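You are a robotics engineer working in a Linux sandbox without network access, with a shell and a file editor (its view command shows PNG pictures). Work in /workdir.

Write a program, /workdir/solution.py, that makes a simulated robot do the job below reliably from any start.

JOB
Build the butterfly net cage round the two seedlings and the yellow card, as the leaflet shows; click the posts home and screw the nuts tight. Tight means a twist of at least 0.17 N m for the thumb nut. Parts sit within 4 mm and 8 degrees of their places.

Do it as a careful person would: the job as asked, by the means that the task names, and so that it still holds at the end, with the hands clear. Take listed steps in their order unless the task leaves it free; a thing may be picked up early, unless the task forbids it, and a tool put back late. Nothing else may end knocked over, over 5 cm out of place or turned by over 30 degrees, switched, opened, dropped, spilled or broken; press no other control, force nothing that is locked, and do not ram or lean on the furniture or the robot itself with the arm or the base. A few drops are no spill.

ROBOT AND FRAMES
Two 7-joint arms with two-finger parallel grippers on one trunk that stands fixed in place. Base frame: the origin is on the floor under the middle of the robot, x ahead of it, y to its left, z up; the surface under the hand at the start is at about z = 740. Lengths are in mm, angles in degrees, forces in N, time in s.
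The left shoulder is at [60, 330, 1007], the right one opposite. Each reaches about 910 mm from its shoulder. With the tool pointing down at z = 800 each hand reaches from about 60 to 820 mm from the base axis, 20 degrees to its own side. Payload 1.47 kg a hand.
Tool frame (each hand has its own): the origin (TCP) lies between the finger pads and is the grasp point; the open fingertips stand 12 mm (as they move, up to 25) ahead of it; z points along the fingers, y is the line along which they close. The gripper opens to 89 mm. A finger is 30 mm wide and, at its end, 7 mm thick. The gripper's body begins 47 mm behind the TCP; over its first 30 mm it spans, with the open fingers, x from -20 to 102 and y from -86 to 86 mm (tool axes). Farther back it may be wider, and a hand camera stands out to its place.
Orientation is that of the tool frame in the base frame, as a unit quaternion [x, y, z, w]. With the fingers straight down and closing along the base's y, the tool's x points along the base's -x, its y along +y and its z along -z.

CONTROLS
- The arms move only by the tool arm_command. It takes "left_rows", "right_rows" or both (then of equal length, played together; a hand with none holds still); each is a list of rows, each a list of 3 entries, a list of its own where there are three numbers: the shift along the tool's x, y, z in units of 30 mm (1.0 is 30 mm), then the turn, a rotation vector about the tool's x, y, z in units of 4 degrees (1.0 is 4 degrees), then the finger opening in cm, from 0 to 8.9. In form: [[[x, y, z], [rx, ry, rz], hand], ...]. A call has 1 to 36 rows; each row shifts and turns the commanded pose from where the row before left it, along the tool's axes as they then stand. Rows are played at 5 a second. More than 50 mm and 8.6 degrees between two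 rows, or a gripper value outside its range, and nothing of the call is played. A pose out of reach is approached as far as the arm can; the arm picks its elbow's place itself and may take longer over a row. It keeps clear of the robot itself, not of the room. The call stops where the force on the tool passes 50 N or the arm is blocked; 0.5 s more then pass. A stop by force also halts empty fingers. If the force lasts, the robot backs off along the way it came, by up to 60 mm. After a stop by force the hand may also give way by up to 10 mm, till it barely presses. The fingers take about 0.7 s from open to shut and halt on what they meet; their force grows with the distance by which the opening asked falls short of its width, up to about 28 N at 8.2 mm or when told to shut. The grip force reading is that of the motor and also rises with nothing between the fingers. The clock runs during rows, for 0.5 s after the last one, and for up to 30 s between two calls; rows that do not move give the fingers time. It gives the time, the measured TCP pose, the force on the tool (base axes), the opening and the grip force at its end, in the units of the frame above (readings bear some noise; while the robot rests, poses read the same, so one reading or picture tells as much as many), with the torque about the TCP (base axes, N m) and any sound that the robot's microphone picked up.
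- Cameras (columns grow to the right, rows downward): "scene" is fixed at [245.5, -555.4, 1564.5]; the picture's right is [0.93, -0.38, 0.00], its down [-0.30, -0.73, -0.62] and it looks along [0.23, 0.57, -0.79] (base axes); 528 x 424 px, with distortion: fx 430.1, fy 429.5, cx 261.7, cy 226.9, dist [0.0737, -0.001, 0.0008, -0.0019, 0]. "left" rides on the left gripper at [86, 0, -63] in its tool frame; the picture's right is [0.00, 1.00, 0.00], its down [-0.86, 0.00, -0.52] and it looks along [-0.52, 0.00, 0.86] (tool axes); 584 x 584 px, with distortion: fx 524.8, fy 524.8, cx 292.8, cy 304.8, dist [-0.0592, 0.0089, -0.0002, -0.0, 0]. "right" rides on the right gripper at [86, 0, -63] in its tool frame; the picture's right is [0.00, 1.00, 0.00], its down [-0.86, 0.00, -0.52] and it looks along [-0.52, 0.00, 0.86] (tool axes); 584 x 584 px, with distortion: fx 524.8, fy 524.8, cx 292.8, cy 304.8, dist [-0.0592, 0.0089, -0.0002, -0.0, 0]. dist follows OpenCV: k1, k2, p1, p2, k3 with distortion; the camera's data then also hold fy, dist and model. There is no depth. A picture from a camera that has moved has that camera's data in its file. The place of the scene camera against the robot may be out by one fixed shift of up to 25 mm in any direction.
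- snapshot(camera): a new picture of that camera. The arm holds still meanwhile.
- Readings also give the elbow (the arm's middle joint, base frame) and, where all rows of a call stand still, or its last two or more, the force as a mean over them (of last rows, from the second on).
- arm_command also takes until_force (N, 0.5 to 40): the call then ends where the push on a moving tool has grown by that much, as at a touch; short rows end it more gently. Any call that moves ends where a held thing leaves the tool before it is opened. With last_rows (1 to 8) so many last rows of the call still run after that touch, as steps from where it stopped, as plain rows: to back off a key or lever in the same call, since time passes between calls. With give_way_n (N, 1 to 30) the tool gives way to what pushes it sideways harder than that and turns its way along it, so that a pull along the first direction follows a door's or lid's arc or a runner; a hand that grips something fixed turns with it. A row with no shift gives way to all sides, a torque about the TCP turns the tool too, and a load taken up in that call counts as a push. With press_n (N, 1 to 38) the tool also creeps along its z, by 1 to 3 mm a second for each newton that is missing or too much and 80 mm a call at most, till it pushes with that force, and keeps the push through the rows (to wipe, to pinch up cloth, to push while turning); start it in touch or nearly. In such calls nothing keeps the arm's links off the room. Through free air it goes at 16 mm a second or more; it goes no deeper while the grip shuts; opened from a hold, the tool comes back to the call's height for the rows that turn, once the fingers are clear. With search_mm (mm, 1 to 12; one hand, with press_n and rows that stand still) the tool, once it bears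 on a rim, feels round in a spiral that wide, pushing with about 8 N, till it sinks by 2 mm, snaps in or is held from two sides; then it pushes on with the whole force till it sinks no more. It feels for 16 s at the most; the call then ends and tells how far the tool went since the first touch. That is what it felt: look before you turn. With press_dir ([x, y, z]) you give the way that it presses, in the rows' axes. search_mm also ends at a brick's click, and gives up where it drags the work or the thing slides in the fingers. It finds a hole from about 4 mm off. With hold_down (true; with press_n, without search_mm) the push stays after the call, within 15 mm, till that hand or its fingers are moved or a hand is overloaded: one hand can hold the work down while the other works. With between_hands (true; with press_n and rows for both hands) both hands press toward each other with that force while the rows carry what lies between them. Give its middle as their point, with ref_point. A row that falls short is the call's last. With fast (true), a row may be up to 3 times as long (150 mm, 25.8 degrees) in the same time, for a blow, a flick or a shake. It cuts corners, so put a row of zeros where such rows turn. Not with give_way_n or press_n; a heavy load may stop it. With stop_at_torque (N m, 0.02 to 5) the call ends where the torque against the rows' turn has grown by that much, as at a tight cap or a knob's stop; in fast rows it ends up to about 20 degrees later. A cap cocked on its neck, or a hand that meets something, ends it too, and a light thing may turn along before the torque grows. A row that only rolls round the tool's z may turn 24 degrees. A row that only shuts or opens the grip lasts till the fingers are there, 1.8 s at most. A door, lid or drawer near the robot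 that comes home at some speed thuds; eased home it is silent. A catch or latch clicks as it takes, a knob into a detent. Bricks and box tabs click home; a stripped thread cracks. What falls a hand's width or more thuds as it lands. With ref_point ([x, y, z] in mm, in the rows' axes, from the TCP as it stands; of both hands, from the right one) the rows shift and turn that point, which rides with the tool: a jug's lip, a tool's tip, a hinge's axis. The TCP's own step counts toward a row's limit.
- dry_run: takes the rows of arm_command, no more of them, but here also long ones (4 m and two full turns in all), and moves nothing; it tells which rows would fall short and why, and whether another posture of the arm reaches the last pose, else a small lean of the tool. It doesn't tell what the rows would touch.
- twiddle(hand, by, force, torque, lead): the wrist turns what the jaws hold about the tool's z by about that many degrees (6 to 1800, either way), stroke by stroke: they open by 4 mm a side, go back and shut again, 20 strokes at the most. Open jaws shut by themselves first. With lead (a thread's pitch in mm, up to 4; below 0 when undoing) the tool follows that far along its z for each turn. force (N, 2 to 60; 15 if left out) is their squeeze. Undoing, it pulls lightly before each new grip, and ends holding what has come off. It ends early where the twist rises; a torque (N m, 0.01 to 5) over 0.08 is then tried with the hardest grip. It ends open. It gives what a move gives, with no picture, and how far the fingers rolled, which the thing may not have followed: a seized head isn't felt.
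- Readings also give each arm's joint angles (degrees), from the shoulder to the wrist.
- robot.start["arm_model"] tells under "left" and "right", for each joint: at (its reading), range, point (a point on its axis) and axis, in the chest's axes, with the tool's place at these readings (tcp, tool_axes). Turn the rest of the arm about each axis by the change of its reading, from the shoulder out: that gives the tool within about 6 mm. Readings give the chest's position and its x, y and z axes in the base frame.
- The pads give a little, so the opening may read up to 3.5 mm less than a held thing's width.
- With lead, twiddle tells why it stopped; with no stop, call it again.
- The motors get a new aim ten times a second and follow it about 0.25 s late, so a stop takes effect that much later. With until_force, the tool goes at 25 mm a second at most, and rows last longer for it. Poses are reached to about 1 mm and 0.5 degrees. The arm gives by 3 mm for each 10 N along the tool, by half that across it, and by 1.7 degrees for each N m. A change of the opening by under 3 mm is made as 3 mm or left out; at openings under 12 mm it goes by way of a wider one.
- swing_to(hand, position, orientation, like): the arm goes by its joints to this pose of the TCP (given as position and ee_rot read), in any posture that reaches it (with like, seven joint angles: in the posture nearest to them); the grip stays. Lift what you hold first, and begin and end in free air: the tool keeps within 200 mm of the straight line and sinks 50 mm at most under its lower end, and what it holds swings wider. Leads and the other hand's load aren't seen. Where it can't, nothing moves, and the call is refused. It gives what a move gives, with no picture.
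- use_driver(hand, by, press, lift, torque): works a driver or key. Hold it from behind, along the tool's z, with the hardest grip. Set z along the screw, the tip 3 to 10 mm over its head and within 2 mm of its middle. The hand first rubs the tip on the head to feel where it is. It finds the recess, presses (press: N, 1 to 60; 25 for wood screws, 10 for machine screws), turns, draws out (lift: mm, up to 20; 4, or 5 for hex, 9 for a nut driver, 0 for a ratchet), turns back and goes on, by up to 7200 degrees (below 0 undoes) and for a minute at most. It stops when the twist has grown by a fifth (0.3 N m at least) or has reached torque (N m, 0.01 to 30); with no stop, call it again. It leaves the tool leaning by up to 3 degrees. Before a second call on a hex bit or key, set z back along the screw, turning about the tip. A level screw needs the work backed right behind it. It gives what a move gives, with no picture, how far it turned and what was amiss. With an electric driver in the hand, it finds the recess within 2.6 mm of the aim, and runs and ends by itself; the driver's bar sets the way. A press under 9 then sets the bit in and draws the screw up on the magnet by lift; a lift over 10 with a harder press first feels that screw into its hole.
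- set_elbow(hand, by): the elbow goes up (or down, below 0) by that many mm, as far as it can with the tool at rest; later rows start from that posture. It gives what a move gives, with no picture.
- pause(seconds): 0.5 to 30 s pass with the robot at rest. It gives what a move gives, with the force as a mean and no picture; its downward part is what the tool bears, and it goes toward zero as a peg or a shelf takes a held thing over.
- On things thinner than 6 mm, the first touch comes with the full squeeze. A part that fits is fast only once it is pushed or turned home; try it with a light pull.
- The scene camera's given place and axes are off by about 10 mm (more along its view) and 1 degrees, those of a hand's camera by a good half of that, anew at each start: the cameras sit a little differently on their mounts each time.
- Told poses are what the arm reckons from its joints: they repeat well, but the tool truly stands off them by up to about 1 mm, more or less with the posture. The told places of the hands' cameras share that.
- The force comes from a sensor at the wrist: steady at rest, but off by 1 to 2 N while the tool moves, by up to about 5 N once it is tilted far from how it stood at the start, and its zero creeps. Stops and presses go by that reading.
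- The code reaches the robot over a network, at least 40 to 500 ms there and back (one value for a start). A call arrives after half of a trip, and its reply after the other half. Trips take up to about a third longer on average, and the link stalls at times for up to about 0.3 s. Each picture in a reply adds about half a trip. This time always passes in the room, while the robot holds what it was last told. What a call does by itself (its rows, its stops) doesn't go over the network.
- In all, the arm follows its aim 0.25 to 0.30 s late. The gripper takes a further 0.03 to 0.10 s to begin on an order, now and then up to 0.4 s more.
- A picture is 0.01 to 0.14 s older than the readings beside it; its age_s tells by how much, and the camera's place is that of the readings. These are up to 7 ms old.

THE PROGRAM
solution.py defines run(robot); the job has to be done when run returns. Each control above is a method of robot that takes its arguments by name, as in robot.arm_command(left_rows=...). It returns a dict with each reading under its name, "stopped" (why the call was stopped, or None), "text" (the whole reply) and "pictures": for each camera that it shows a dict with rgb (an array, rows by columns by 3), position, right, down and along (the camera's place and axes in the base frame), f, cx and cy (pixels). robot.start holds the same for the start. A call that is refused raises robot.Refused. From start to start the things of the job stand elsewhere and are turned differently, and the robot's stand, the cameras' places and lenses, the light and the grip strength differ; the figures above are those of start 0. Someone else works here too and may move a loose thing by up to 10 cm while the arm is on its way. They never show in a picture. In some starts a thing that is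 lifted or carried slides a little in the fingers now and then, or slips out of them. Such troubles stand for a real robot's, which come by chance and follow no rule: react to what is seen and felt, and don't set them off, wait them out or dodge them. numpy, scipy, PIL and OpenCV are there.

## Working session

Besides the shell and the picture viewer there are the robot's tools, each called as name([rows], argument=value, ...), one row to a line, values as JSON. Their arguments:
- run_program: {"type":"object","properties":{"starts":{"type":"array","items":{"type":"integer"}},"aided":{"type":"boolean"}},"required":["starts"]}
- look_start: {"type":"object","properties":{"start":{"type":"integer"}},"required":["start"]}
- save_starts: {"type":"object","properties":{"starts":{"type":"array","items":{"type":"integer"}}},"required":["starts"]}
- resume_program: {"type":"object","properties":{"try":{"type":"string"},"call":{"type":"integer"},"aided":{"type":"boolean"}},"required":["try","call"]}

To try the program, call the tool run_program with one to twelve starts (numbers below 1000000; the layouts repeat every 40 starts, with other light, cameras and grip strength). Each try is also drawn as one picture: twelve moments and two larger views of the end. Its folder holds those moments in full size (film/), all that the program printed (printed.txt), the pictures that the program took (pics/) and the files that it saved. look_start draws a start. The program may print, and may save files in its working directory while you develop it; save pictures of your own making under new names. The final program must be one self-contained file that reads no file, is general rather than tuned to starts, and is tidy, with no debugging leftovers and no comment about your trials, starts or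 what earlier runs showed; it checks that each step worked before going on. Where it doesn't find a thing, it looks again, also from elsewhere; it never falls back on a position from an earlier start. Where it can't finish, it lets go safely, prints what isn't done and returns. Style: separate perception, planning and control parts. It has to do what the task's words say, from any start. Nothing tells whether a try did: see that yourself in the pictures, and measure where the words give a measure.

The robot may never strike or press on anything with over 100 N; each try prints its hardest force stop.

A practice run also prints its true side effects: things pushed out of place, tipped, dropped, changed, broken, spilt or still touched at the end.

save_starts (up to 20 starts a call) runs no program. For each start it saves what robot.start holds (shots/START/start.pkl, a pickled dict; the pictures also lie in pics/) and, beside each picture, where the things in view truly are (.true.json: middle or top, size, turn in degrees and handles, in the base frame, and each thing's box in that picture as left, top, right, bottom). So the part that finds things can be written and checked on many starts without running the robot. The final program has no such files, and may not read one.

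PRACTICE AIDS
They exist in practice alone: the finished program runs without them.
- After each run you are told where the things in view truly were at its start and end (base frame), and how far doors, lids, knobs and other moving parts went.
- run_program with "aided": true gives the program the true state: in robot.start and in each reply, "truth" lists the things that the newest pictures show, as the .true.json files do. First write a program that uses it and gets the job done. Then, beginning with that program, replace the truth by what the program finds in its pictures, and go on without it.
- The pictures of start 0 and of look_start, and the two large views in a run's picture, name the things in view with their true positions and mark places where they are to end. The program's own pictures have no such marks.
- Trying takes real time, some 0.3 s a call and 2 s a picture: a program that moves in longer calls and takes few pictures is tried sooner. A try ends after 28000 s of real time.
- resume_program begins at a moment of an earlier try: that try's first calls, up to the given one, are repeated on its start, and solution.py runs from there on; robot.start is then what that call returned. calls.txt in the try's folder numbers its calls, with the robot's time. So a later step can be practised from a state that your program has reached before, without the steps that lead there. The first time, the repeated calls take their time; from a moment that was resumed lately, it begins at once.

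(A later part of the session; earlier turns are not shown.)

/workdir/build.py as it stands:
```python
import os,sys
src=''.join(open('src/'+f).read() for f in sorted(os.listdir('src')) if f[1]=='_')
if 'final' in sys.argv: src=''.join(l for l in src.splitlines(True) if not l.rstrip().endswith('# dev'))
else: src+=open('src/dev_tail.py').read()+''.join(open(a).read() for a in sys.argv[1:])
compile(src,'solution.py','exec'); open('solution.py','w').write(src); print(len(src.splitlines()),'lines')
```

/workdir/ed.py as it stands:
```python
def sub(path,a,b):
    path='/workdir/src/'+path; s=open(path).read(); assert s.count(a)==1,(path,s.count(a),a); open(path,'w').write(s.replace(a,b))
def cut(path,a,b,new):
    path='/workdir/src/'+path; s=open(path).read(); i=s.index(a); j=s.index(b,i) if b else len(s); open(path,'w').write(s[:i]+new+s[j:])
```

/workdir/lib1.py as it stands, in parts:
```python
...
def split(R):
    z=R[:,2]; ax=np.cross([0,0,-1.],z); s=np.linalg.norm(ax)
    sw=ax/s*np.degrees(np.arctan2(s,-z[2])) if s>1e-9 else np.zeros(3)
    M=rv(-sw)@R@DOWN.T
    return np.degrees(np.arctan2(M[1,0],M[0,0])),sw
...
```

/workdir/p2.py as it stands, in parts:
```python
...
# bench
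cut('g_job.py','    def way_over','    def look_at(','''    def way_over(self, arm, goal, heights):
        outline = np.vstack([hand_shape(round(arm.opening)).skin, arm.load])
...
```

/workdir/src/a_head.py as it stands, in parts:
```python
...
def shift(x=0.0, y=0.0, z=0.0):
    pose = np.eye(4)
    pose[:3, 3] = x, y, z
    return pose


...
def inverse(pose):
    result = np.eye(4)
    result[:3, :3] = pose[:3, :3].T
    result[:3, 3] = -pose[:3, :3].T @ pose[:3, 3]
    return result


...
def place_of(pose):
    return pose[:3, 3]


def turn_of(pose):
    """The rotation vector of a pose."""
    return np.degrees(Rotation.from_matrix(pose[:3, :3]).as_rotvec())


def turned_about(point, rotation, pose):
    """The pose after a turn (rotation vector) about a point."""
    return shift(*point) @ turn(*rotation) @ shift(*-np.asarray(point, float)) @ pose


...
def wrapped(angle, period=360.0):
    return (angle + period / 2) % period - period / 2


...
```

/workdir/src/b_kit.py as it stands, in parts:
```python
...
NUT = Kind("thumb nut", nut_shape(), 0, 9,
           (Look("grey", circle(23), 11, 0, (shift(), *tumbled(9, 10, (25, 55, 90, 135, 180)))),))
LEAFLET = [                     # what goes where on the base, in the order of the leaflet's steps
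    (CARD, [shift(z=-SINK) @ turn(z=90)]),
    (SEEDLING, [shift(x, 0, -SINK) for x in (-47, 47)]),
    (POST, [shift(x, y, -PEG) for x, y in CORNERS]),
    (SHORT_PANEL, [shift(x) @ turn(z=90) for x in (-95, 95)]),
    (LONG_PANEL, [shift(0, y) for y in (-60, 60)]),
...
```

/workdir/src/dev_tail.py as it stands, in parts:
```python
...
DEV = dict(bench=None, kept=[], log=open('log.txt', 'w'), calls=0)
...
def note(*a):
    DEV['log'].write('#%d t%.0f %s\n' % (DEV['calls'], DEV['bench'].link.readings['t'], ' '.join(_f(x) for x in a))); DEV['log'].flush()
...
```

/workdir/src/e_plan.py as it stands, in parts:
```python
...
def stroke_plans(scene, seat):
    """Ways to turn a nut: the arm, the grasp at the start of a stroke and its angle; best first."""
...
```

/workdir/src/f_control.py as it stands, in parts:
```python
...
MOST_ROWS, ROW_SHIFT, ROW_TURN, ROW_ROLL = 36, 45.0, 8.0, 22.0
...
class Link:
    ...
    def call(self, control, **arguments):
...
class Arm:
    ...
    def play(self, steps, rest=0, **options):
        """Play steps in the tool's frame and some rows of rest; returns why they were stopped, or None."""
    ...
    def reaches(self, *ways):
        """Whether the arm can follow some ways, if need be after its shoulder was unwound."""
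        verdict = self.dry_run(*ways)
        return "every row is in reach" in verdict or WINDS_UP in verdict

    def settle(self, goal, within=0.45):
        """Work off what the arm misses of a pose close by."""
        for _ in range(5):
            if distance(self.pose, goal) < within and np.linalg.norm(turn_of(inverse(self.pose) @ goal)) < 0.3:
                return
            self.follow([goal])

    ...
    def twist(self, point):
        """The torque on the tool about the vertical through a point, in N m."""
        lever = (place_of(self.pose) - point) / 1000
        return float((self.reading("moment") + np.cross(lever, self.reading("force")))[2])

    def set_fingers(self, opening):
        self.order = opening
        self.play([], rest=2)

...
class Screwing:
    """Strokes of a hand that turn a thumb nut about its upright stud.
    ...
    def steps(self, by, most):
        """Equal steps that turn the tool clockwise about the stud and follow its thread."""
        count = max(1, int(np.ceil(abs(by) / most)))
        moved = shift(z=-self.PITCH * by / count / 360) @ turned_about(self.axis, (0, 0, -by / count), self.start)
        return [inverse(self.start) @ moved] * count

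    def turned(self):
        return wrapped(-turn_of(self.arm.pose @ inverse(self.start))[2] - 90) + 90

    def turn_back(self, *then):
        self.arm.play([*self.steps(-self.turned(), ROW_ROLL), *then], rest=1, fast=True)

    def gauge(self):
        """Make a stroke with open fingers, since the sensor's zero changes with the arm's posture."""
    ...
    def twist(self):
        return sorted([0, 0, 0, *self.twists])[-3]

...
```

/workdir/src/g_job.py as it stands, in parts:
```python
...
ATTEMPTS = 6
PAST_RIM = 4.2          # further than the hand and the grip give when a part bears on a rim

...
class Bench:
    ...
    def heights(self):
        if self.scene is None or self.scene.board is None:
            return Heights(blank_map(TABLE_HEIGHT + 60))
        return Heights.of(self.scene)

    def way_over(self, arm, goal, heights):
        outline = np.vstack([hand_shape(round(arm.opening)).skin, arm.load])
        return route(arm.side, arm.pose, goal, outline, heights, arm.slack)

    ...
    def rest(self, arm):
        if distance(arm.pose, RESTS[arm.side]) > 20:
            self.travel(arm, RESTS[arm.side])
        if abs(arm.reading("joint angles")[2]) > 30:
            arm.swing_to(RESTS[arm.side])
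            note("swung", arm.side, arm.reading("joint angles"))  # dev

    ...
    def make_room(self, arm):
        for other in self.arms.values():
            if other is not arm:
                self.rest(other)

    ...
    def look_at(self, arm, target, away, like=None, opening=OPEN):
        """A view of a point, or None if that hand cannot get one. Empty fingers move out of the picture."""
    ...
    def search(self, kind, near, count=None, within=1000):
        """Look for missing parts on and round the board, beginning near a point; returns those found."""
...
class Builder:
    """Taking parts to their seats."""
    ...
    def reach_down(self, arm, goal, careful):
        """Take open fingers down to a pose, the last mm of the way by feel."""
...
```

```bash
cd /workdir; python3 - <<'E'
from ed import sub
sub('g_job.py','''PAST_RIM = 4.2 ''','''FAR_TO_GO = 40          # a turn of a tight nut that may leave its neighbours too slack
PAST_RIM = 4.2 ''')
E
cat > x_meas.py <<'E'


def measure(bench):
    """Undo each nut by 50 degrees and bring it back to its true angle, reading the twist on the way."""
    scene, builder, out = bench.scene, Builder(bench), []
    for seat in sorted(dict(LEAFLET)[NUT], key=lambda seat: np.arctan2(seat[1, 3], seat[0, 3])):
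        try:
            for side, grasp, angle in stroke_plans(scene, seat)[:300:10]:
                arm, st = bench.arms[side], scene.base @ seat @ grasp
                arc = [turned_about(place_of(scene.base @ seat), (0, 0, -by), st) for by in range(0, angle + 1, 18)]
                bench.make_room(arm)
                if arm.reaches(bench.way_over(arm, st, bench.heights()), arc): break
            bench.look_at(arm, place_of(scene.base @ seat), 200, st)
            axis = place_of(scene.base @ seat)
            def true_nut():
                return [t for t in bench.link.readings['truth'] if 'nut' in t['name'] and np.hypot(*(np.array(t['centre'][:2]) - axis[:2])) < 15][0]
            def yaw():
                roof = [t['yaw'] for t in bench.link.readings['truth'] if 'roof' in t['name']]
                return true_nut()['yaw'] - roof[0]
            def rel():
                bench.link.call('snapshot', camera=arm.side)
                return wrapped(y0 - yaw())
            y0 = yaw(); d = np.array([*(np.array(true_nut()['centre'][:2]) - axis[:2]), 0])
            axis, st = axis + d, shift(*d) @ st
            arm.set_fingers(40); builder.reach_down(arm, st, 25)
            s = Screwing(arm, axis, st, angle, True); s.gauge()
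            push = inverse(st) @ shift(z=-0.7) @ st
            arm.play(s.steps(min(angle, 72), ROW_ROLL), rest=1, fast=True); arm.order = 0; arm.play([], rest=2)
            arm.play(s.steps(-min(angle, 60), 4)); arm.set_fingers(40); s.turn_back()
            last = rel(); pts = []
            for stroke in range(3):
                if last >= -2: break
                arm.settle(st, 1.3); arm.order = 0; arm.play([shift(), push])
                while s.turned() < angle - 5 and last < -2:
                    arm.play(s.steps(4, 2)); t = arm.twist(axis) - s.zero(s.turned()); now = rel()
                    if now - last >= 2.5: pts.append((now, t))
                    last = now
                arm.set_fingers(40); s.turn_back(inverse(push))
            P = np.array([p for p in pts if p[0] > -30])
            at0 = np.mean(P[-5:, 1] - 0.0055 * P[-5:, 0])
            out.append('%.2f' % at0)
            note('MEASURE', place_of(seat)[:2], side, '%.2f' % at0, ' '.join('%d:%d' % (a, round(100 * t)) for a, t in pts))
        except Exception as e:
            out.append('?'); note('MEASURE failed', repr(e))
    print('twists at the end:', *out)
    for arm in bench.arms.values(): bench.rest(arm)


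_job = run
def run(robot):
    _job(robot)
    print('cage yaw', round(turn_of(DEV['bench'].scene.base)[2], 1))
    measure(DEV['bench'])
E
python3 build.py x_meas.py
```

```text
2640 lines
```

run_program(starts=[302,321,330,306,339,324,308,313], aided=true)

```text
start 302: the program ran to its end; ended at 2934 s after 1695 calls; force stops 0; side effects: none; picture: runs/061_start302/film.png
truly, at the start (base frame, mm): yellow pest card middle [489.0, -435.0, 789.0], turned -90.0 degrees; cauliflower seedling middle [446.0, 107.0, 794.0], turned 78.0 degrees; cauliflower seedling middle [353.0, -87.0, 794.0], turned -12.0 degrees; long net panel middle [629.0, -340.0, 799.0], turned -90.0 degrees; long net panel middle [574.0, -340.0, 799.0], turned -90.0 degrees; short net panel middle [519.0, -305.0, 799.0], turned -90.0 degrees; short net panel middle [464.0, -305.0, 799.0], turned -90.0 degrees; net roof middle [579.0, 205.0, 771.0], turned -90.0 degrees; corner post middle [379.0, -240.0, 814.0], turned -90.0 degrees; corner post middle [379.0, -305.0, 814.0], turned -90.0 degrees; corner post middle [379.0, -370.0, 814.0], turned -90.0 degrees; corner post middle [379.0, -435.0, 814.0], turned -90.0 degrees; thumb nut middle [408.0, 216.0, 757.0], turned -156.0 degrees; thumb nut middle [359.0, 283.0, 757.0], turned 71.0 degrees; thumb nut middle [381.0, 38.0, 757.0], turned 156.0 degrees; thumb nut middle [331.0, 331.0, 757.0], turned -170.0 degrees
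truly, at the end (base frame, mm): yellow pest card middle [510.0, -61.0, 794.0], turned -2.0 degrees; cauliflower seedling middle [511.0, -15.0, 799.0], turned 89.0 degrees; cauliflower seedling middle [509.0, -109.0, 799.0], turned -15.0 degrees; long net panel middle [451.0, -58.0, 817.0], turned 87.0 degrees; long net panel middle [570.0, -63.0, 818.0], turned 88.0 degrees; short net panel middle [506.0, -156.0, 818.0], turned 178.0 degrees; short net panel middle [515.0, 35.0, 817.0], turned 178.0 degrees; net roof middle [511.0, -60.0, 880.0], turned -92.0 degrees; corner post middle [447.0, -154.0, 820.0], turned -93.0 degrees; corner post middle [455.0, 36.0, 819.0], turned 88.0 degrees; corner post middle [566.0, -159.0, 820.0], turned -2.0 degrees; thumb nut middle [447.0, -154.0, 879.0], turned 144.0 degrees
Trying again: the thumb nut is not in the fingers.
Planning again: a thumb nut is not where it was.
The cage is built.
cage yaw 88.7
twists at the end: 0.32 0.26 0.33 0.30

start 321: the program ran to its end; ended at 2843 s after 1804 calls; force stops 1, the hardest at 50 N; side effects: none; picture: runs/061_start321/film.png
truly, at the start (base frame, mm): yellow pest card middle [639.0, -235.0, 789.0], turned -90.0 degrees; cauliflower seedling middle [589.0, 320.0, 794.0], turned -90.0 degrees; cauliflower seedling middle [589.0, 410.0, 794.0], turned -50.0 degrees; long net panel middle [779.0, -140.0, 799.0], turned -90.0 degrees; long net panel middle [724.0, -140.0, 799.0], turned -90.0 degrees; short net panel middle [669.0, -105.0, 799.0], turned -90.0 degrees; short net panel middle [614.0, -105.0, 799.0], turned -90.0 degrees; net roof middle [729.0, 405.0, 771.0], turned -90.0 degrees; corner post middle [529.0, -40.0, 814.0],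 turned -90.0 degrees; corner post middle [529.0, -105.0, 814.0], turned -90.0 degrees; corner post middle [529.0, -170.0, 814.0], turned -90.0 degrees; corner post middle [529.0, -235.0, 814.0], turned -90.0 degrees; thumb nut middle [513.0, 444.0, 757.0], turned -8.0 degrees; thumb nut middle [459.0, 513.0, 750.0], turned 51.0 degrees; thumb nut middle [592.0, 499.0, 757.0], turned 8.0 degrees; thumb nut middle [456.0, 188.0, 747.0], turned -133.0 degrees
truly, at the end (base frame, mm): yellow pest card middle [669.0, 138.0, 794.0], turned 169.0 degrees; cauliflower seedling middle [678.0, 184.0, 799.0], turned -41.0 degrees; cauliflower seedling middle [659.0, 91.0, 799.0], turned -166.0 degrees; long net panel middle [611.0, 149.0, 817.0], turned -101.0 degrees; long net panel middle [727.0, 127.0, 817.0], turned -101.0 degrees; short net panel middle [650.0, 45.0, 817.0], turned 169.0 degrees; short net panel middle [687.0, 230.0, 817.0], turned -11.0 degrees; net roof middle [669.0, 138.0, 880.0], turned -101.0 degrees; corner post middle [710.0, 33.0, 820.0], turned -101.0 degrees; corner post middle [746.0, 219.0, 820.0], turned -11.0 degrees; corner post middle [628.0, 242.0, 820.0], turned -11.0 degrees; corner post middle [592.0, 56.0, 820.0], turned -101.0 degrees; thumb nut middle [710.0, 33.0, 879.0], turned -139.0 degrees; thumb nut middle [628.0, 242.0, 879.0], turned 26.0 degrees; thumb nut middle [746.0, 219.0, 879.0], turned -62.0 degrees; thumb nut middle [592.0, 56.0, 879.0], turned 78.0 degrees
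The cage is built.
cage yaw 80.4
twists at the end: 0.32 0.30 0.34 0.35

start 330: the program ran to its end; ended at 3104 s after 1820 calls; force stops 0; side effects: none; picture: runs/061_start330/film.png
truly, at the start (base frame, mm): yellow pest card middle [639.0, -335.0, 789.0], turned -90.0 degrees; cauliflower seedling middle [596.0, 201.0, 794.0], turned 76.0 degrees; cauliflower seedling middle [596.0, 504.0, 764.0], turned -41.0 degrees; long net panel middle [779.0, -240.0, 799.0], turned -90.0 degrees; long net panel middle [724.0, -240.0, 799.0], turned -90.0 degrees; short net panel middle [669.0, -205.0, 799.0], turned -90.0 degrees; short net panel middle [614.0, -205.0, 799.0], turned -90.0 degrees; net roof middle [729.0, 305.0, 771.0], turned -90.0 degrees; corner post middle [529.0, -140.0, 814.0], turned -90.0 degrees; corner post middle [529.0, -205.0, 814.0], turned -90.0 degrees; corner post middle [529.0, -270.0, 814.0], turned -90.0 degrees; corner post middle [529.0, -335.0, 814.0], turned -90.0 degrees; thumb nut middle [529.0, 312.0, 757.0], turned 118.0 degrees; thumb nut middle [776.0, 165.0, 757.0], turned -21.0 degrees; thumb nut middle [603.0, 355.0, 757.0], turned -174.0 degrees; thumb nut middle [471.0, 65.0, 757.0], turned 34.0 degrees
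truly, at the end (base frame, mm): yellow pest card middle [665.0, 38.0, 794.0], turned -3.0 degrees; cauliflower seedling middle [667.0, 85.0, 799.0], turned 147.0 degrees; cauliflower seedling middle [662.0, -8.0, 799.0], turned 103.0 degrees; long net panel middle [605.0, 40.0, 817.0], turned -93.0 degrees; long net panel middle [724.0, 35.0, 818.0], turned -93.0 degrees; short net panel middle [669.0, 133.0, 817.0], turned 177.0 degrees; short net panel middle [659.0, -56.0, 818.0], turned 177.0 degrees; net roof middle [664.0, 39.0, 880.0], turned -93.0 degrees; corner post middle [719.0, -60.0, 820.0], turned 177.0 degrees; corner post middle [729.0, 130.0, 820.0], turned -3.0 degrees; corner post middle [600.0, -54.0, 820.0], turned 177.0 degrees; corner post middle [609.0, 136.0, 819.0], turned -3.0 degrees; thumb nut middle [729.0, 130.0, 879.0], turned 80.0 degrees; thumb nut middle [600.0, -54.0, 879.0], turned -166.0 degrees; thumb nut middle [609.0, 136.0, 879.0], turned 166.0 degrees; thumb nut middle [719.0, -60.0, 880.0], turned -35.0 degrees
Trying again: the thumb nut is not in the fingers.
Planning again: a thumb nut is not where it was.
The cage is built.
cage yaw 88.5
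twists at the end: 0.26 0.35 0.24 0.38

start 306: the program ran to its end; ended at 3606 s after 1802 calls; force stops 1, the hardest at 61 N; side effects: none; picture: runs/061_start306/film.png
truly, at the start (base frame, mm): yellow pest card middle [439.0, -335.0, 789.0], turned -90.0 degrees; cauliflower seedling middle [389.0, 220.0, 794.0], turned -90.0 degrees; cauliflower seedling middle [389.0, 310.0, 794.0], turned -50.0 degrees; long net panel middle [579.0, -240.0, 799.0], turned -90.0 degrees; long net panel middle [524.0, -240.0, 799.0], turned -90.0 degrees; short net panel middle [469.0, -205.0, 799.0], turned -90.0 degrees; short net panel middle [414.0, -205.0, 799.0], turned -90.0 degrees; net roof middle [529.0, 305.0, 771.0], turned -90.0 degrees; corner post middle [329.0, -140.0, 814.0], turned -90.0 degrees; corner post middle [329.0, -205.0, 814.0], turned -90.0 degrees; corner post middle [329.0, -270.0, 814.0], turned -90.0 degrees; corner post middle [329.0, -335.0, 814.0], turned -90.0 degrees; thumb nut middle [329.0, 486.0, 752.0], turned -175.0 degrees; thumb nut middle [307.0, -7.0, 757.0], turned 41.0 degrees; thumb nut middle [299.0, 147.0, 757.0], turned -99.0 degrees; thumb nut middle [276.0, 381.0, 757.0], turned 93.0 degrees
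truly, at the end (base frame, mm): yellow pest card middle [476.0, 35.0, 794.0], turned -3.0 degrees; cauliflower seedling middle [474.0, -9.0, 799.0], turned -109.0 degrees; cauliflower seedling middle [480.0, 85.0, 799.0], turned -39.0 degrees; long net panel middle [415.0, 41.0, 817.0], turned -93.0 degrees; long net panel middle [535.0, 35.0, 817.0], turned -93.0 degrees; short net panel middle [481.0, 133.0, 817.0], turned -3.0 degrees; short net panel middle [469.0, -56.0, 817.0], turned -3.0 degrees; net roof middle [476.0, 38.0, 880.0], turned -93.0 degrees; corner post middle [421.0, 137.0, 819.0], turned -3.0 degrees; corner post middle [410.0, -53.0, 820.0], turned -93.0 degrees; corner post middle [530.0, -60.0, 820.0], turned -93.0 degrees; corner post middle [541.0, 129.0, 820.0], turned -3.0 degrees; thumb nut middle [541.0, 129.0, 879.0], turned -86.0 degrees; thumb nut middle [410.0, -53.0, 879.0], turned -44.0 degrees; thumb nut middle [530.0, -60.0, 879.0], turned -159.0 degrees; thumb nut middle [421.0, 137.0, 879.0], turned 6.0 degrees
The cage is built.
cage yaw 88.1
twists at the end: 0.26 0.36 0.35 0.34

start 339: the program ran to its end; ended at 2563 s after 1744 calls; force stops 1, the hardest at 50 N; side effects: none; picture: runs/061_start339/film.png
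truly, at the start (base frame, mm): yellow pest card middle [639.0, -335.0, 789.0], turned -90.0 degrees; cauliflower seedling middle [558.0, 200.0, 794.0], turned -36.0 degrees; cauliflower seedling middle [527.0, 451.0, 794.0], turned -63.0 degrees; long net panel middle [779.0, -240.0, 799.0], turned -90.0 degrees; long net panel middle [724.0, -240.0, 799.0], turned -90.0 degrees; short net panel middle [669.0, -205.0, 799.0], turned -90.0 degrees; short net panel middle [614.0, -205.0, 799.0], turned -90.0 degrees; net roof middle [729.0, 305.0, 771.0], turned -90.0 degrees; corner post middle [529.0, -140.0, 814.0], turned -90.0 degrees; corner post middle [529.0, -205.0, 814.0], turned -90.0 degrees; corner post middle [529.0, -270.0, 814.0], turned -90.0 degrees; corner post middle [529.0, -335.0, 814.0], turned -90.0 degrees; thumb nut middle [476.0, 198.0, 757.0], turned -76.0 degrees; thumb nut middle [502.0, 313.0, 757.0], turned -85.0 degrees; thumb nut middle [474.0, 94.0, 757.0], turned -121.0 degrees; thumb nut middle [595.0, 388.0, 757.0], turned 156.0 degrees
truly, at the end (base frame, mm): yellow pest card middle [670.0, 40.0, 794.0], turned -6.0 degrees; cauliflower seedling middle [676.0, 87.0, 799.0], turned 33.0 degrees; cauliflower seedling middle [666.0, -7.0, 799.0], turned -160.0 degrees; long net panel middle [611.0, 45.0, 817.0], turned -96.0 degrees; long net panel middle [729.0, 34.0, 817.0], turned -96.0 degrees; short net panel middle [681.0, 135.0, 817.0], turned 174.0 degrees; short net panel middle [659.0, -54.0, 817.0], turned 174.0 degrees; net roof middle [669.0, 40.0, 880.0], turned -97.0 degrees; corner post middle [719.0, -62.0, 820.0], turned 174.0 degrees; corner post middle [740.0, 127.0, 819.0], turned -6.0 degrees; corner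 post middle [600.0, -48.0, 820.0], turned 174.0 degrees; corner post middle [621.0, 141.0, 819.0], turned -6.0 degrees; thumb nut middle [740.0, 127.0, 879.0], turned -118.0 degrees; thumb nut middle [621.0, 141.0, 879.0], turned -124.0 degrees; thumb nut middle [719.0, -62.0, 879.0], turned 127.0 degrees; thumb nut middle [600.0, -48.0, 879.0], turned 12.0 degrees
Trying again: the thumb nut is not in the fingers.
Planning again: a thumb nut is not where it was.
The cage is built.
cage yaw 87.1
twists at the end: 0.34 ? ? 0.32

start 324: the program ran to its end; ended at 2871 s after 1803 calls; force stops 1, the hardest at 50 N; side effects: none; picture: runs/061_start324/film.png
truly, at the start (base frame, mm): yellow pest card middle [639.0, -385.0, 789.0], turned -90.0 degrees; cauliflower seedling middle [589.0, 170.0, 794.0], turned -90.0 degrees; cauliflower seedling middle [494.0, 395.0, 794.0], turned -90.0 degrees; long net panel middle [779.0, -290.0, 799.0], turned -90.0 degrees; long net panel middle [724.0, -290.0, 799.0], turned -90.0 degrees; short net panel middle [669.0, -255.0, 799.0], turned -90.0 degrees; short net panel middle [614.0, -255.0, 799.0], turned -90.0 degrees; net roof middle [729.0, 255.0, 771.0], turned -90.0 degrees; corner post middle [529.0, -190.0, 814.0], turned -90.0 degrees; corner post middle [529.0, -255.0, 814.0], turned -90.0 degrees; corner post middle [529.0, -320.0, 814.0], turned -90.0 degrees; corner post middle [529.0, -385.0, 814.0], turned -90.0 degrees; thumb nut middle [528.0, -81.0, 757.0], turned -153.0 degrees; thumb nut middle [524.0, 102.0, 757.0], turned 86.0 degrees; thumb nut middle [602.0, 346.0, 757.0], turned -60.0 degrees; thumb nut middle [498.0, 163.0, 757.0], turned -157.0 degrees
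truly, at the end (base frame, mm): yellow pest card middle [670.0, -21.0, 794.0], turned -5.0 degrees; cauliflower seedling middle [665.0, -71.0, 799.0], turned -155.0 degrees; cauliflower seedling middle [674.0, 23.0, 799.0], turned -49.0 degrees; long net panel middle [611.0, -19.0, 817.0], turned 85.0 degrees; long net panel middle [729.0, -28.0, 817.0], turned -95.0 degrees; short net panel middle [660.0, -118.0, 817.0], turned 175.0 degrees; short net panel middle [679.0, 72.0, 817.0], turned 175.0 degrees; net roof middle [670.0, -25.0, 880.0], turned -95.0 degrees; corner post middle [721.0, -124.0, 820.0], turned 175.0 degrees; corner post middle [738.0, 65.0, 820.0], turned -6.0 degrees; corner post middle [619.0, 77.0, 819.0], turned -5.0 degrees; corner post middle [601.0, -113.0, 819.0], turned -5.0 degrees; thumb nut middle [601.0, -113.0, 879.0], turned -40.0 degrees; thumb nut middle [619.0, 77.0, 879.0], turned 43.0 degrees; thumb nut middle [738.0, 65.0, 879.0], turned -151.0 degrees; thumb nut middle [721.0, -124.0, 879.0], turned 60.0 degrees
The cage is built.
cage yaw 86.2
twists at the end: 0.38 0.31 0.31 0.39

start 308: the program ran to its end; ended at 2848 s after 1821 calls; force stops 1, the hardest at 50 N; side effects: none; picture: runs/061_start308/film.png
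truly, at the start (base frame, mm): yellow pest card middle [439.0, -285.0, 789.0], turned -90.0 degrees; cauliflower seedling middle [389.0, 270.0, 794.0], turned -90.0 degrees; cauliflower seedling middle [313.0, 287.0, 794.0], turned -117.0 degrees; long net panel middle [579.0, -190.0, 799.0], turned -90.0 degrees; long net panel middle [524.0, -190.0, 799.0], turned -90.0 degrees; short net panel middle [469.0, -155.0, 799.0], turned -90.0 degrees; short net panel middle [414.0, -155.0, 799.0], turned -90.0 degrees; net roof middle [529.0, 355.0, 771.0], turned -90.0 degrees; corner post middle [329.0, -90.0, 814.0], turned -90.0 degrees; corner post middle [329.0, -155.0, 814.0], turned -90.0 degrees; corner post middle [329.0, -220.0, 814.0], turned -90.0 degrees; corner post middle [329.0, -285.0, 814.0], turned -90.0 degrees; thumb nut middle [259.0, 381.0, 750.0], turned -111.0 degrees; thumb nut middle [291.0, 124.0, 757.0], turned -165.0 degrees; thumb nut middle [259.0, 201.0, 750.0], turned -62.0 degrees; thumb nut middle [343.0, 488.0, 757.0], turned 35.0 degrees
truly, at the end (base frame, mm): yellow pest card middle [459.0, 83.0, 794.0], turned 173.0 degrees; cauliflower seedling middle [453.0, 40.0, 799.0], turned -141.0 degrees; cauliflower seedling middle [465.0, 132.0, 799.0], turned -123.0 degrees; long net panel middle [399.0, 92.0, 817.0], turned -97.0 degrees; long net panel middle [520.0, 79.0, 818.0], turned -97.0 degrees; short net panel middle [471.0, 180.0, 817.0], turned -7.0 degrees; short net panel middle [448.0, -8.0, 818.0], turned -7.0 degrees; net roof middle [459.0, 86.0, 880.0], turned -97.0 degrees; corner post middle [411.0, 187.0, 819.0], turned -7.0 degrees; corner post middle [530.0, 173.0, 819.0], turned -6.0 degrees; corner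 post middle [508.0, -16.0, 820.0], turned -97.0 degrees; corner post middle [389.0, -2.0, 820.0], turned -97.0 degrees; thumb nut middle [411.0, 187.0, 879.0], turned -152.0 degrees; thumb nut middle [389.0, -2.0, 879.0], turned 105.0 degrees; thumb nut middle [508.0, -16.0, 880.0], turned 96.0 degrees; thumb nut middle [530.0, 173.0, 879.0], turned -62.0 degrees
The cage is built.
cage yaw 84.3
twists at the end: 0.30 0.36 0.32 0.33

start 313: the program ran to its end; ended at 2879 s after 1814 calls; force stops 1, the hardest at 50 N; side effects: none; picture: runs/061_start313/film.png
truly, at the start (base frame, mm): yellow pest card middle [539.0, -335.0, 789.0], turned -90.0 degrees; cauliflower seedling middle [489.0, 220.0, 794.0], turned -90.0 degrees; cauliflower seedling middle [474.0, 451.0, 794.0], turned -164.0 degrees; long net panel middle [679.0, -240.0, 799.0], turned -90.0 degrees; long net panel middle [624.0, -240.0, 799.0], turned -90.0 degrees; short net panel middle [569.0, -205.0, 799.0], turned -90.0 degrees; short net panel middle [514.0, -205.0, 799.0], turned -90.0 degrees; net roof middle [629.0, 305.0, 771.0], turned -90.0 degrees; corner post middle [429.0, -140.0, 814.0], turned -90.0 degrees; corner post middle [429.0, -205.0, 814.0], turned -90.0 degrees; corner post middle [429.0, -270.0, 814.0], turned -90.0 degrees; corner post middle [429.0, -335.0, 814.0], turned -90.0 degrees; thumb nut middle [420.0, 270.0, 757.0], turned 71.0 degrees; thumb nut middle [416.0, 148.0, 757.0], turned -77.0 degrees; thumb nut middle [410.0, 19.0, 757.0], turned -12.0 degrees; thumb nut middle [528.0, 304.0, 757.0], turned -9.0 degrees
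truly, at the end (base frame, mm): yellow pest card middle [559.0, 36.0, 794.0], turned -4.0 degrees; cauliflower seedling middle [555.0, -12.0, 799.0], turned -141.0 degrees; cauliflower seedling middle [563.0, 83.0, 799.0], turned -123.0 degrees; long net panel middle [498.0, 40.0, 817.0], turned -94.0 degrees; long net panel middle [619.0, 33.0, 817.0], turned -94.0 degrees; short net panel middle [552.0, -57.0, 817.0], turned 176.0 degrees; short net panel middle [566.0, 131.0, 817.0], turned -4.0 degrees; net roof middle [558.0, 37.0, 880.0], turned -94.0 degrees; corner post middle [612.0, -62.0, 820.0], turned -94.0 degrees; corner post middle [626.0, 127.0, 820.0], turned -4.0 degrees; corner post middle [506.0, 136.0, 819.0], turned -94.0 degrees; corner post middle [492.0, -54.0, 820.0], turned -94.0 degrees; thumb nut middle [492.0, -54.0, 879.0], turned -78.0 degrees; thumb nut middle [612.0, -63.0, 879.0], turned 142.0 degrees; thumb nut middle [506.0, 136.0, 879.0], turned -78.0 degrees; thumb nut middle [626.0, 127.0, 879.0], turned -64.0 degrees
Trying again: the thumb nut is not in the fingers.
Planning again: a thumb nut is not where it was.
The cage is built.
cage yaw 87.0
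twists at the end: 0.33 0.27 0.34 0.37
```

```bash
cd /workdir; python3 build.py final; grep -h "MEASURE" runs/061_start339/log.txt | cut -c1-200; for s in 321 308 339 330; do echo == $s; grep -h "tighten\|stroke\|tight \|cage" runs/061_start$s/log.txt | awk '/tighten/{print} /stroke/ && !/\[\]$/{print} /tight /{print}' | cut -c1-200 ; done; grep -n "def locate_cage" -A13 src/g_job.py
```

```text
2507 lines
#1668 t2464 MEASURE [-95. -60.] right 0.34 -36:17 -32:17 -28:21 -25:19 -22:23 -18:20 -15:24 -12:32 -8:31 -4:34
#1677 t2482 MEASURE failed IndexError('list index out of range')
#1683 t2488 MEASURE failed IndexError('list index out of range')
#1742 t2554 MEASURE [-95.  60.] left 0.32 -27:20 -23:17 -20:25 -17:23 -13:28 -10:21 -6:35 -2:24
== 321
#642 t988 tighten left 144 -109.23 [-0.  0.  0.]
#718 t1151 stroke 143.37 1 [ 0.4 -0.5 -0.3] 24.70 [ 4. 11. 10. 13. 16.]
#729 t1166 stroke 27.19 1 [ 0.1 -0.3 -0.8] 24.00 [ 4. 11. 10. 13. 16. 18. 21. 23. 25. 21. 26. 28.]
#730 t1167 tight True 0.25
#779 t1247 tighten left 108 -146.08 [ 12.3 -18.3   0. ]
#869 t1415 stroke 72.47 -4 [-0.7 -1.2 -0.2] 23.50 [13.  3. 17. 17. 19. 15. 22. 29. 28. 31.]
#870 t1416 tight True 0.28
#920 t1494 tighten left 144 -112.24 [-0.  0.  0.]
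#999 t1664 stroke 141.08 2 [-0.2  0.4 -0.2] 24.70 [ 3.  5.  7. 12.  9. 11.  9.]
#1010 t1678 stroke 31.39 1 [-0.2 -0.6 -1.2] 24.50 [ 3.  5.  7. 12.  9. 11.  9. 16. 15. 19. 22. 25. 17. 24. 28.]
#1011 t1680 tight True 0.24
#1059 t1758 tighten right 144 -76.72 [-0.  0.  0.]
#1157 t1957 stroke 64.74 2 [ 0.6 -0.7  2.9] 23.30 [ 8. 12. 13. 15. 16. 19. 24. 18. 13.  7.  3. 20. 24. 28.]
#1158 t1958 tight True 0.24
#1166 t1977 tighten left 108 -149.51 [ 11.2 -19.    0. ]
#1204 t2032 stroke 43.38 1 [-1.1 -1.   0. ] 23.30 [20. 15. 11.  1. 21. 28. 22. 28. 22. 33. 44.]
#1205 t2034 tight True 0.28
#1213 t2044 tighten left 144 -115.05 [ 7.2 -3.4  0. ]
#1251 t2102 stroke 47.43 2 [ 0.4 -1.2 -0.1] 23.30 [21. 23. 21. 13.  8.  2. 19. 28. 24. 28. 29. 32.]
#1252 t2103 tight True 0.28
#1260 t2114 tighten left 144 -115.39 [-0.  0.  0.]
#1296 t2169 stroke 51.29 1 [ 0.8 -0.9  0.1] 23.30 [16. 17. 14.  7.  2. 21. 20. 27. 26. 24. 33. 33. 37.]
#1297 t2170 tight True 0.33
#1305 t2181 tighten left 144 -133.77 [-0.  0.  0.]
#1335 t2229 stroke 23.27 0 [-0.5 -1.   0. ] 23.30 [ 8.  0. 28. 29. 23. 33.]
#1336 t2230 tight True 0.28
#1344 t2239 tighten left 108 -151.91 [ 10.4 -19.4   0. ]
#1377 t2287 stroke 11.01 2 [-1.4  2.1  3. ] 23.50 [34. 39. 43.]
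#1378 t2289 tight True 0.34
#1386 t2298 tighten left 108 -135.31 [ 5.6 -5.7  0. ]
#1410 t2336 stroke 15.53 0 [-0.1 -0.6  3.1] 24.70 [30. 34. 28. 29.]
#1411 t2337 tight True 0.29
#1419 t2347 tighten left 144 -117.39 [-0.  0.  0.]
#1443 t2388 stroke 15.22 0 [-0.6  0.   1. ] 23.30 [10. 38. 33. 40.]
#1444 t2389 tight True 0.33
#1452 t2399 tighten left 144 -135.57 [-0.  0.  0.]
#1485 t2450 stroke 35.14 -1 [-0.4 -1.3  0.3] 23.30 [25. 19. 15. 10. -1. 25. 31. 37. 40.]
#1486 t2452 tight True 0.31
== 308
#700 t1025 tighten left 144 -144.15 [ 0. -0.  0.]
#781 t1196 stroke 143.42 1 [-0.5  0.5  0. ] 24.10 [3. 8. 7. 8. 9.]
#803 t1222 stroke 55.19 1 [-0.8  0.3  0.1] 23.20 [ 3.  8.  7.  8.  9. 11. 16. 17. 11.  1. 14. 15. 15. 23. 21. 23. 25. 27. 31.]
#804 t1223 tight True 0.25
#852 t1316 tighten left 144 -128.16 [ 0. -0.  0.]
#922 t1475 stroke 144.11 1 [-0.2  0.4 -0.1] 23.20 [ 3.  2.  2.  9.  6. 11. 17.]
#933 t1488 stroke 27.13 2 [-0.9 -0.1 -0.1] 23.20 [ 3.  2.  2.  9.  6. 11. 17.  8. -0. 17. 13. 26. 27. 24.]
#934 t1490 tight True 0.24
#977 t1560 tighten left 144 -146.65 [ 0. -0.  0.]
#1051 t1714 stroke 143.97 1 [-0.5 -0.2 -0.2] 23.20 [7. 3. 1. 8.]
#1069 t1736 stroke 51.41 1 [-0.8 -0.3 -0.2] 23.20 [ 7.  3.  1.  8. 11. 12.  3. 12. 12. 17. 15. 24. 23. 21. 27. 18. 32.]
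#1070 t1737 tight True 0.24
#1123 t1826 tighten left 144 -128.92 [ 0. -0.  0.]
#1218 t2015 stroke 78.15 0 [-0.2  1.2  0. ] 24.90 [-1. 13.  4. 15. 12. 13.  4. 10. 28. 13. 29. 20. 23. 15. 25.]
#1219 t2016 tight True 0.25
#1227 t2033 tighten right 144 -76.13 [ 0. -0.  0.]
#1260 t2082 stroke 19.14 -1 [1.3 0.  2.2] 24.40 [26. 21. 30. 33. 34.]
#1261 t2083 tight True 0.30
#1270 t2102 tighten left 144 -130.20 [ 0. -0.  0.]
#1309 t2157 stroke 71.23 1 [-0.2 -0.5 -0.1] 23.20 [ 8. 12. 14. 16. 10. 11. 25. 27. 27. 32. 23. 18. 17. 11.  7.  7. 32. 36.]
#1310 t2158 tight True 0.32
#1318 t2172 tighten left 144 -130.57 [ 0. -0.  0.]
#1346 t2215 stroke 23.08 2 [-0.7 -0.8  0.1] 23.20 [ 1. 23. 19. 31. 32. 39.]
#1347 t2216 tight True 0.31
#1355 t2228 tighten left 144 -148.75 [ 0. -0.  0.]
#1383 t2271 stroke 35.38 1 [-1.2 -0.9  0.4] 23.20 [ 2. 21. 28. 23. 21. 25. 33. 41. 40.]
#1384 t2272 tight True 0.33
#1392 t2283 tighten left 144 -149.04 [ 0. -0.  0.]
#1423 t2329 stroke 47.17 -1 [-1.2 -1.1  0.3] 23.20 [22. 26. 19. 18. 12. 13.  6. -1. 25. 31. 36. 30.]
#1424 t2331 tight True 0.30
#1432 t2342 tighten left 144 -131.20 [ 0. -0.  0.]
#1464 t2389 stroke 43.64 -1 [-2.2 -1.1  0.6] 23.20 [25. 23. 18. 12.  7.  2. 24. 39. 25. 41. 35.]
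#1465 t2390 tight True 0.35
#1473 t2402 tighten left 144 -131.42 [ 0. -0.  0.]
#1505 t2449 stroke 43.42 -2 [0.2 0.8 0.7] 23.20 [24.  9.  8.  8. -4. 20. 23. 36. 39. 24. 28.]
#1506 t2450 tight True 0.28
#1514 t2462 tighten left 144 -149.74 [ 0. -0.  0.]
#1538 t2500 stroke 11.37 0 [-1.3 -0.8  3.3] 24.90 [40. 31. 30.]
#1539 t2502 tight True 0.30
== 339
#633 t848 tighten left 108 -144.48 [ 4.6 -6.5  0. ]
#718 t989 stroke 107.12 -2 [ 0.6  0.4 -0.3] 24.80 [ 1. -0.  1.  2.]
#757 t1053 stroke 74.16 0 [ 0.7 -0.5 -0.2] 23.10 [ 5.  8. 10. 11.  8. 18. 16. 15. 16. 11.  6. 15. 23. 24. 23. 26.]
#758 t1054 tight True 0.23
#801 t1127 tighten right 108 -108.63 [20.8 -7.   0. ]
#894 t1285 stroke 67.84 1 [-0.4 -0.7  1.4] 24.10 [17. 10. 15. 20. 21. 24. 34. 23. 33.]
#895 t1286 tight True 0.24
#949 t1368 tighten left 144 -125.59 [-0. -0.  0.]
#1034 t1540 stroke 142.79 2 [ 0.  -0.3 -0.2] 24.80 [ 6.  7.  7.  8. 12.]
#1056 t1564 stroke 63.13 1 [ 0.1  2.3 -0.3] 23.10 [ 6.  7.  7.  8. 12. 10. 10. 15. 18. 15. 19. 16. 19. 11. 13.  9.  3. 20. 26. 26. 28.]
#1057 t1565 tight True 0.26
#1164 t1713 tighten left 144 -144.38 [-0. -0.  0.]
#1259 t1894 stroke 66.84 -1 [-0.2 -0.8 -0.6] 23.10 [ 5. 12. 12. 18. 15.  7.  2. 20. 16. 24. 14. 27. 34.]
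#1260 t1896 tight True 0.24
#1270 t1917 tighten right 108 -108.96 [20.8 -7.1  0. ]
#1303 t1960 stroke 43.60 0 [-2.2  0.4  1.4] 23.10 [ 1.  8.  2. 22. 22. 24. 24. 32. 19. 34. 39.]
#1304 t1962 tight True 0.32
#1314 t1985 tighten left 108 -145.86 [ 4.5 -6.6  0. ]
#1356 t2037 stroke 70.98 -2 [-1.7 -2.4 -0.5] 23.10 [14. 19. 14. 25. 28. 28. 26. 26. 15. 21. 16. 10.  4. 24. 30. 28. 36. 31.]
#1357 t2038 tight True 0.30
#1365 t2051 tighten left 144 -127.99 [-0. -0.  0.]
#1399 t2098 stroke 47.31 0 [ 1.7 -0.7 -0.1] 23.10 [16. 16. 17. 11.  8. 13. 24. 26. 17. 31. 30. 32.]
#1400 t2099 tight True 0.30
#1408 t2108 tighten left 144 -146.12 [-0. -0.  0.]
#1437 t2150 stroke 35.48 -1 [ 0.1 -0.3  2.1] 23.10 [21. 14. 12.  7. 19. 27. 28. 28. 29.]
#1438 t2151 tight True 0.28
#1447 t2169 tighten right 108 -110.27 [20.6 -7.6  0. ]
#1472 t2205 stroke 11.10 1 [1.6 0.3 4. ] 23.80 [38. 31. 46.]
#1473 t2207 tight True 0.31
#1482 t2226 tighten left 108 -146.62 [ 4.4 -6.7  0. ]
#1513 t2267 stroke 35.47 1 [ 0.8 -0.1 -0.5] 23.10 [26. 19. 16. 10.  3. 19. 32. 33. 42.]
#1514 t2268 tight True 0.32
#1522 t2280 tighten left 144 -128.47 [-0. -0.  0.]
#1557 t2327 stroke 15.42 0 [-0.3  2.9  1.8] 23.10 [32. 25. 33. 36.]
#1558 t2328 tight True 0.32
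#1566 t2338 tighten left 144 -146.90 [-0. -0.  0.]
#1593 t2378 stroke 11.20 1 [-0.6  1.4  3.9] 24.80 [31. 38. 37.]
#1594 t2379 tight True 0.31
== 330
#747 t1208 tighten left 108 -144.16 [ 4.7 -6.5  0. ]
#814 t1339 stroke 106.76 2 [-0.8  0.5  0. ] 23.10 [9. 4. 2. 4. 6. 5. 3. 8. 9. 8. 3. 3. 3. 5. 2.]
#865 t1433 stroke 81.89 1 [-1.3 -0.3  0.2] 23.10 [ 6.  8. 12. 10. 15. 15. 18. 11.  6.  5. 18. 19. 25. 18. 27. 28.]
#866 t1434 tight True 0.25
#908 t1518 tighten right 108 -108.36 [20.9 -6.9  0. ]
#1012 t1714 stroke 62.08 2 [-0.5 -1.4 -0.2] 23.50 [15. 17. 16. 26. 24. 30.]
#1013 t1716 tight True 0.24
#1066 t1802 tighten left 144 -126.86 [ 0.  0. -0.]
#1141 t1978 stroke 144.12 0 [-1.2  0.7 -0.1] 24.80 [ 9. 10.  8. 13.]
#1159 t2003 stroke 39.48 0 [-1.   0.8 -0.3] 24.80 [ 9. 10.  8. 13. 10. 15. 15. 15. 13. 19. 15. 26. 29. 29.]
#1160 t2004 tight True 0.26
#1278 t2219 tighten left 144 -145.15 [ 0.  0. -0.]
#1371 t2425 stroke 80.50 0 [-3.9  1.1  0.5] 23.10 [ 7.  8.  2.  9. 15. 12. 13. 20. 21. 22. 22. 31. 37. 26.]
#1372 t2426 tight True 0.26
#1380 t2445 tighten right 108 -109.84 [20.7 -7.5  0. ]
#1413 t2497 stroke 39.31 0 [-2.  -1.9  2.9] 23.10 [15.  5.  1. 15. 22. 23. 26. 31. 29. 31.]
#1414 t2499 tight True 0.29
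#1424 t2522 tighten left 108 -145.96 [ 4.5 -6.6  0. ]
#1455 t2572 stroke 31.40 -1 [-0.4  0.5  1. ] 24.40 [21. 19. 25. 20. 30. 31. 27. 34.]
#1456 t2573 tight True 0.30
#1464 t2586 tighten left 144 -127.77 [ 0.  0. -0.]
#1496 t2639 stroke 43.17 -1 [-0.8  0.2  0.4] 23.10 [20.  9. 10.  9. -2. 18. 18. 19. 30. 32. 31.]
#1497 t2641 tight True 0.30
#1505 t2652 tighten left 144 -145.54 [ 0.  0. -0.]
#1532 t2700 stroke 11.39 2 [-1.   0.7  3. ] 24.40 [35. 37. 38.]
#1533 t2701 tight True 0.35
214:    def locate_cage(self, view, others=()):
215-        """Correct the cage's pose from a view; returns whether the view showed it well enough."""
216-        results = [fit_cage(view, self.scene, self.scene.base, others)]
217-        if results[0][1].share < 0.75 or results[0][1].weakest < 0.5:
218-            results.append(search_cage(view, self.scene, 12, others))
219-        base, fit = max(results, key=lambda result: result[1].score)
220-        note("cage", fit, place_of(base) - place_of(self.scene.base), turn_of(base @ inverse(self.scene.base))[2])  # dev
221-        least = 0.58 if distance(base, self.scene.base) < 4 else 0.72
222-        if fit.share < least or fit.weakest < least - 0.25 or fit.matched < 25:
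223-            return False
224-        self.scene.base = base
225-        return True
226-
227-    def find_cage(self, arm):
```

```bash
cd /workdir; python3 - <<'E'
import re,glob
for f in sorted(glob.glob('runs/061_start*/log.txt')):
    out=[];acc=0;tw=None;n=0;sh=0
    for l in open(f):
        m=re.search(r' cage \[[^\]]*\] \[([^\]]*)\] (\S+)',l)
        if m:
            acc+=float(m.group(2))
            if tw is not None: out.append('%.1f(%d,%d)'%(float(m.group(2)),max(tw),sum(t>24 for t in tw))); tw=None
        m=re.search(r'stroke .* \[([^\]]*)\]$',l)
        if m: last=[float(x) for x in m.group(1).split()]
        if ' tight ' in l: tw=last
        if 'MEASURE' in l: break
    print(f[5:17],'%.1f'%acc,' '.join(out))
E
```

```text
061_start302 -0.8 0.3(27,2) 0.4(27,2) -0.5(26,3) -0.4(28,3) -0.0(35,3) -0.1(31,4) -0.8(44,4)
061_start306 -1.9 0.3(27,3) -0.4(26,1) -0.4(35,3) -0.8(35,3) -1.1(31,3) 0.1(37,6) -0.4(35,3) -0.5(34,3) 0.1(32,3) -0.1(42,3) -0.8(42,5)
061_start308 -6.0 0.3(31,3) -0.3(27,2) -0.8(32,2) -1.2(29,3) -0.1(34,4) -0.4(36,6) -0.2(39,3) -0.3(41,5) -0.1(36,5) -0.2(41,5) -0.3(39,3)
061_start313 -2.9 1.3(34,3) -0.2(29,3) 0.1(32,2) -0.9(31,2) -0.9(37,3) 0.0(39,3) 0.1(44,5) -0.4(31,3) -0.6(35,3) 0.1(37,3) -0.3(37,3)
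061_start321 -9.6 -0.8(28,3) -2.2(31,3) -0.3(28,2) -0.8(28,1) -1.5(44,4) -0.3(32,4) -0.4(37,5) -0.1(33,3) -1.4(43,3) -0.1(34,4) -0.2(40,3)
061_start324 -3.8 0.1(26,2) -0.7(32,2) -0.1(32,2) -0.3(32,3) -0.1(36,5) -0.9(41,7) -0.3(32,4) 0.1(39,4) -0.1(38,3) -0.6(45,4) -0.2(36,6)
061_start330 -1.5 -0.1(28,3) -0.4(30,2) -0.0(29,3) -0.7(37,3) -0.1(31,4) 0.2(34,5) 0.2(32,3)
061_start339 -2.8 -0.1(26,1) -1.5(34,2) -0.5(28,3) -0.6(34,2) -0.9(39,3) -0.1(36,9) -0.1(32,4) -0.1(29,4) -0.3(46,3) 0.1(42,4) -0.4(36,4)
```

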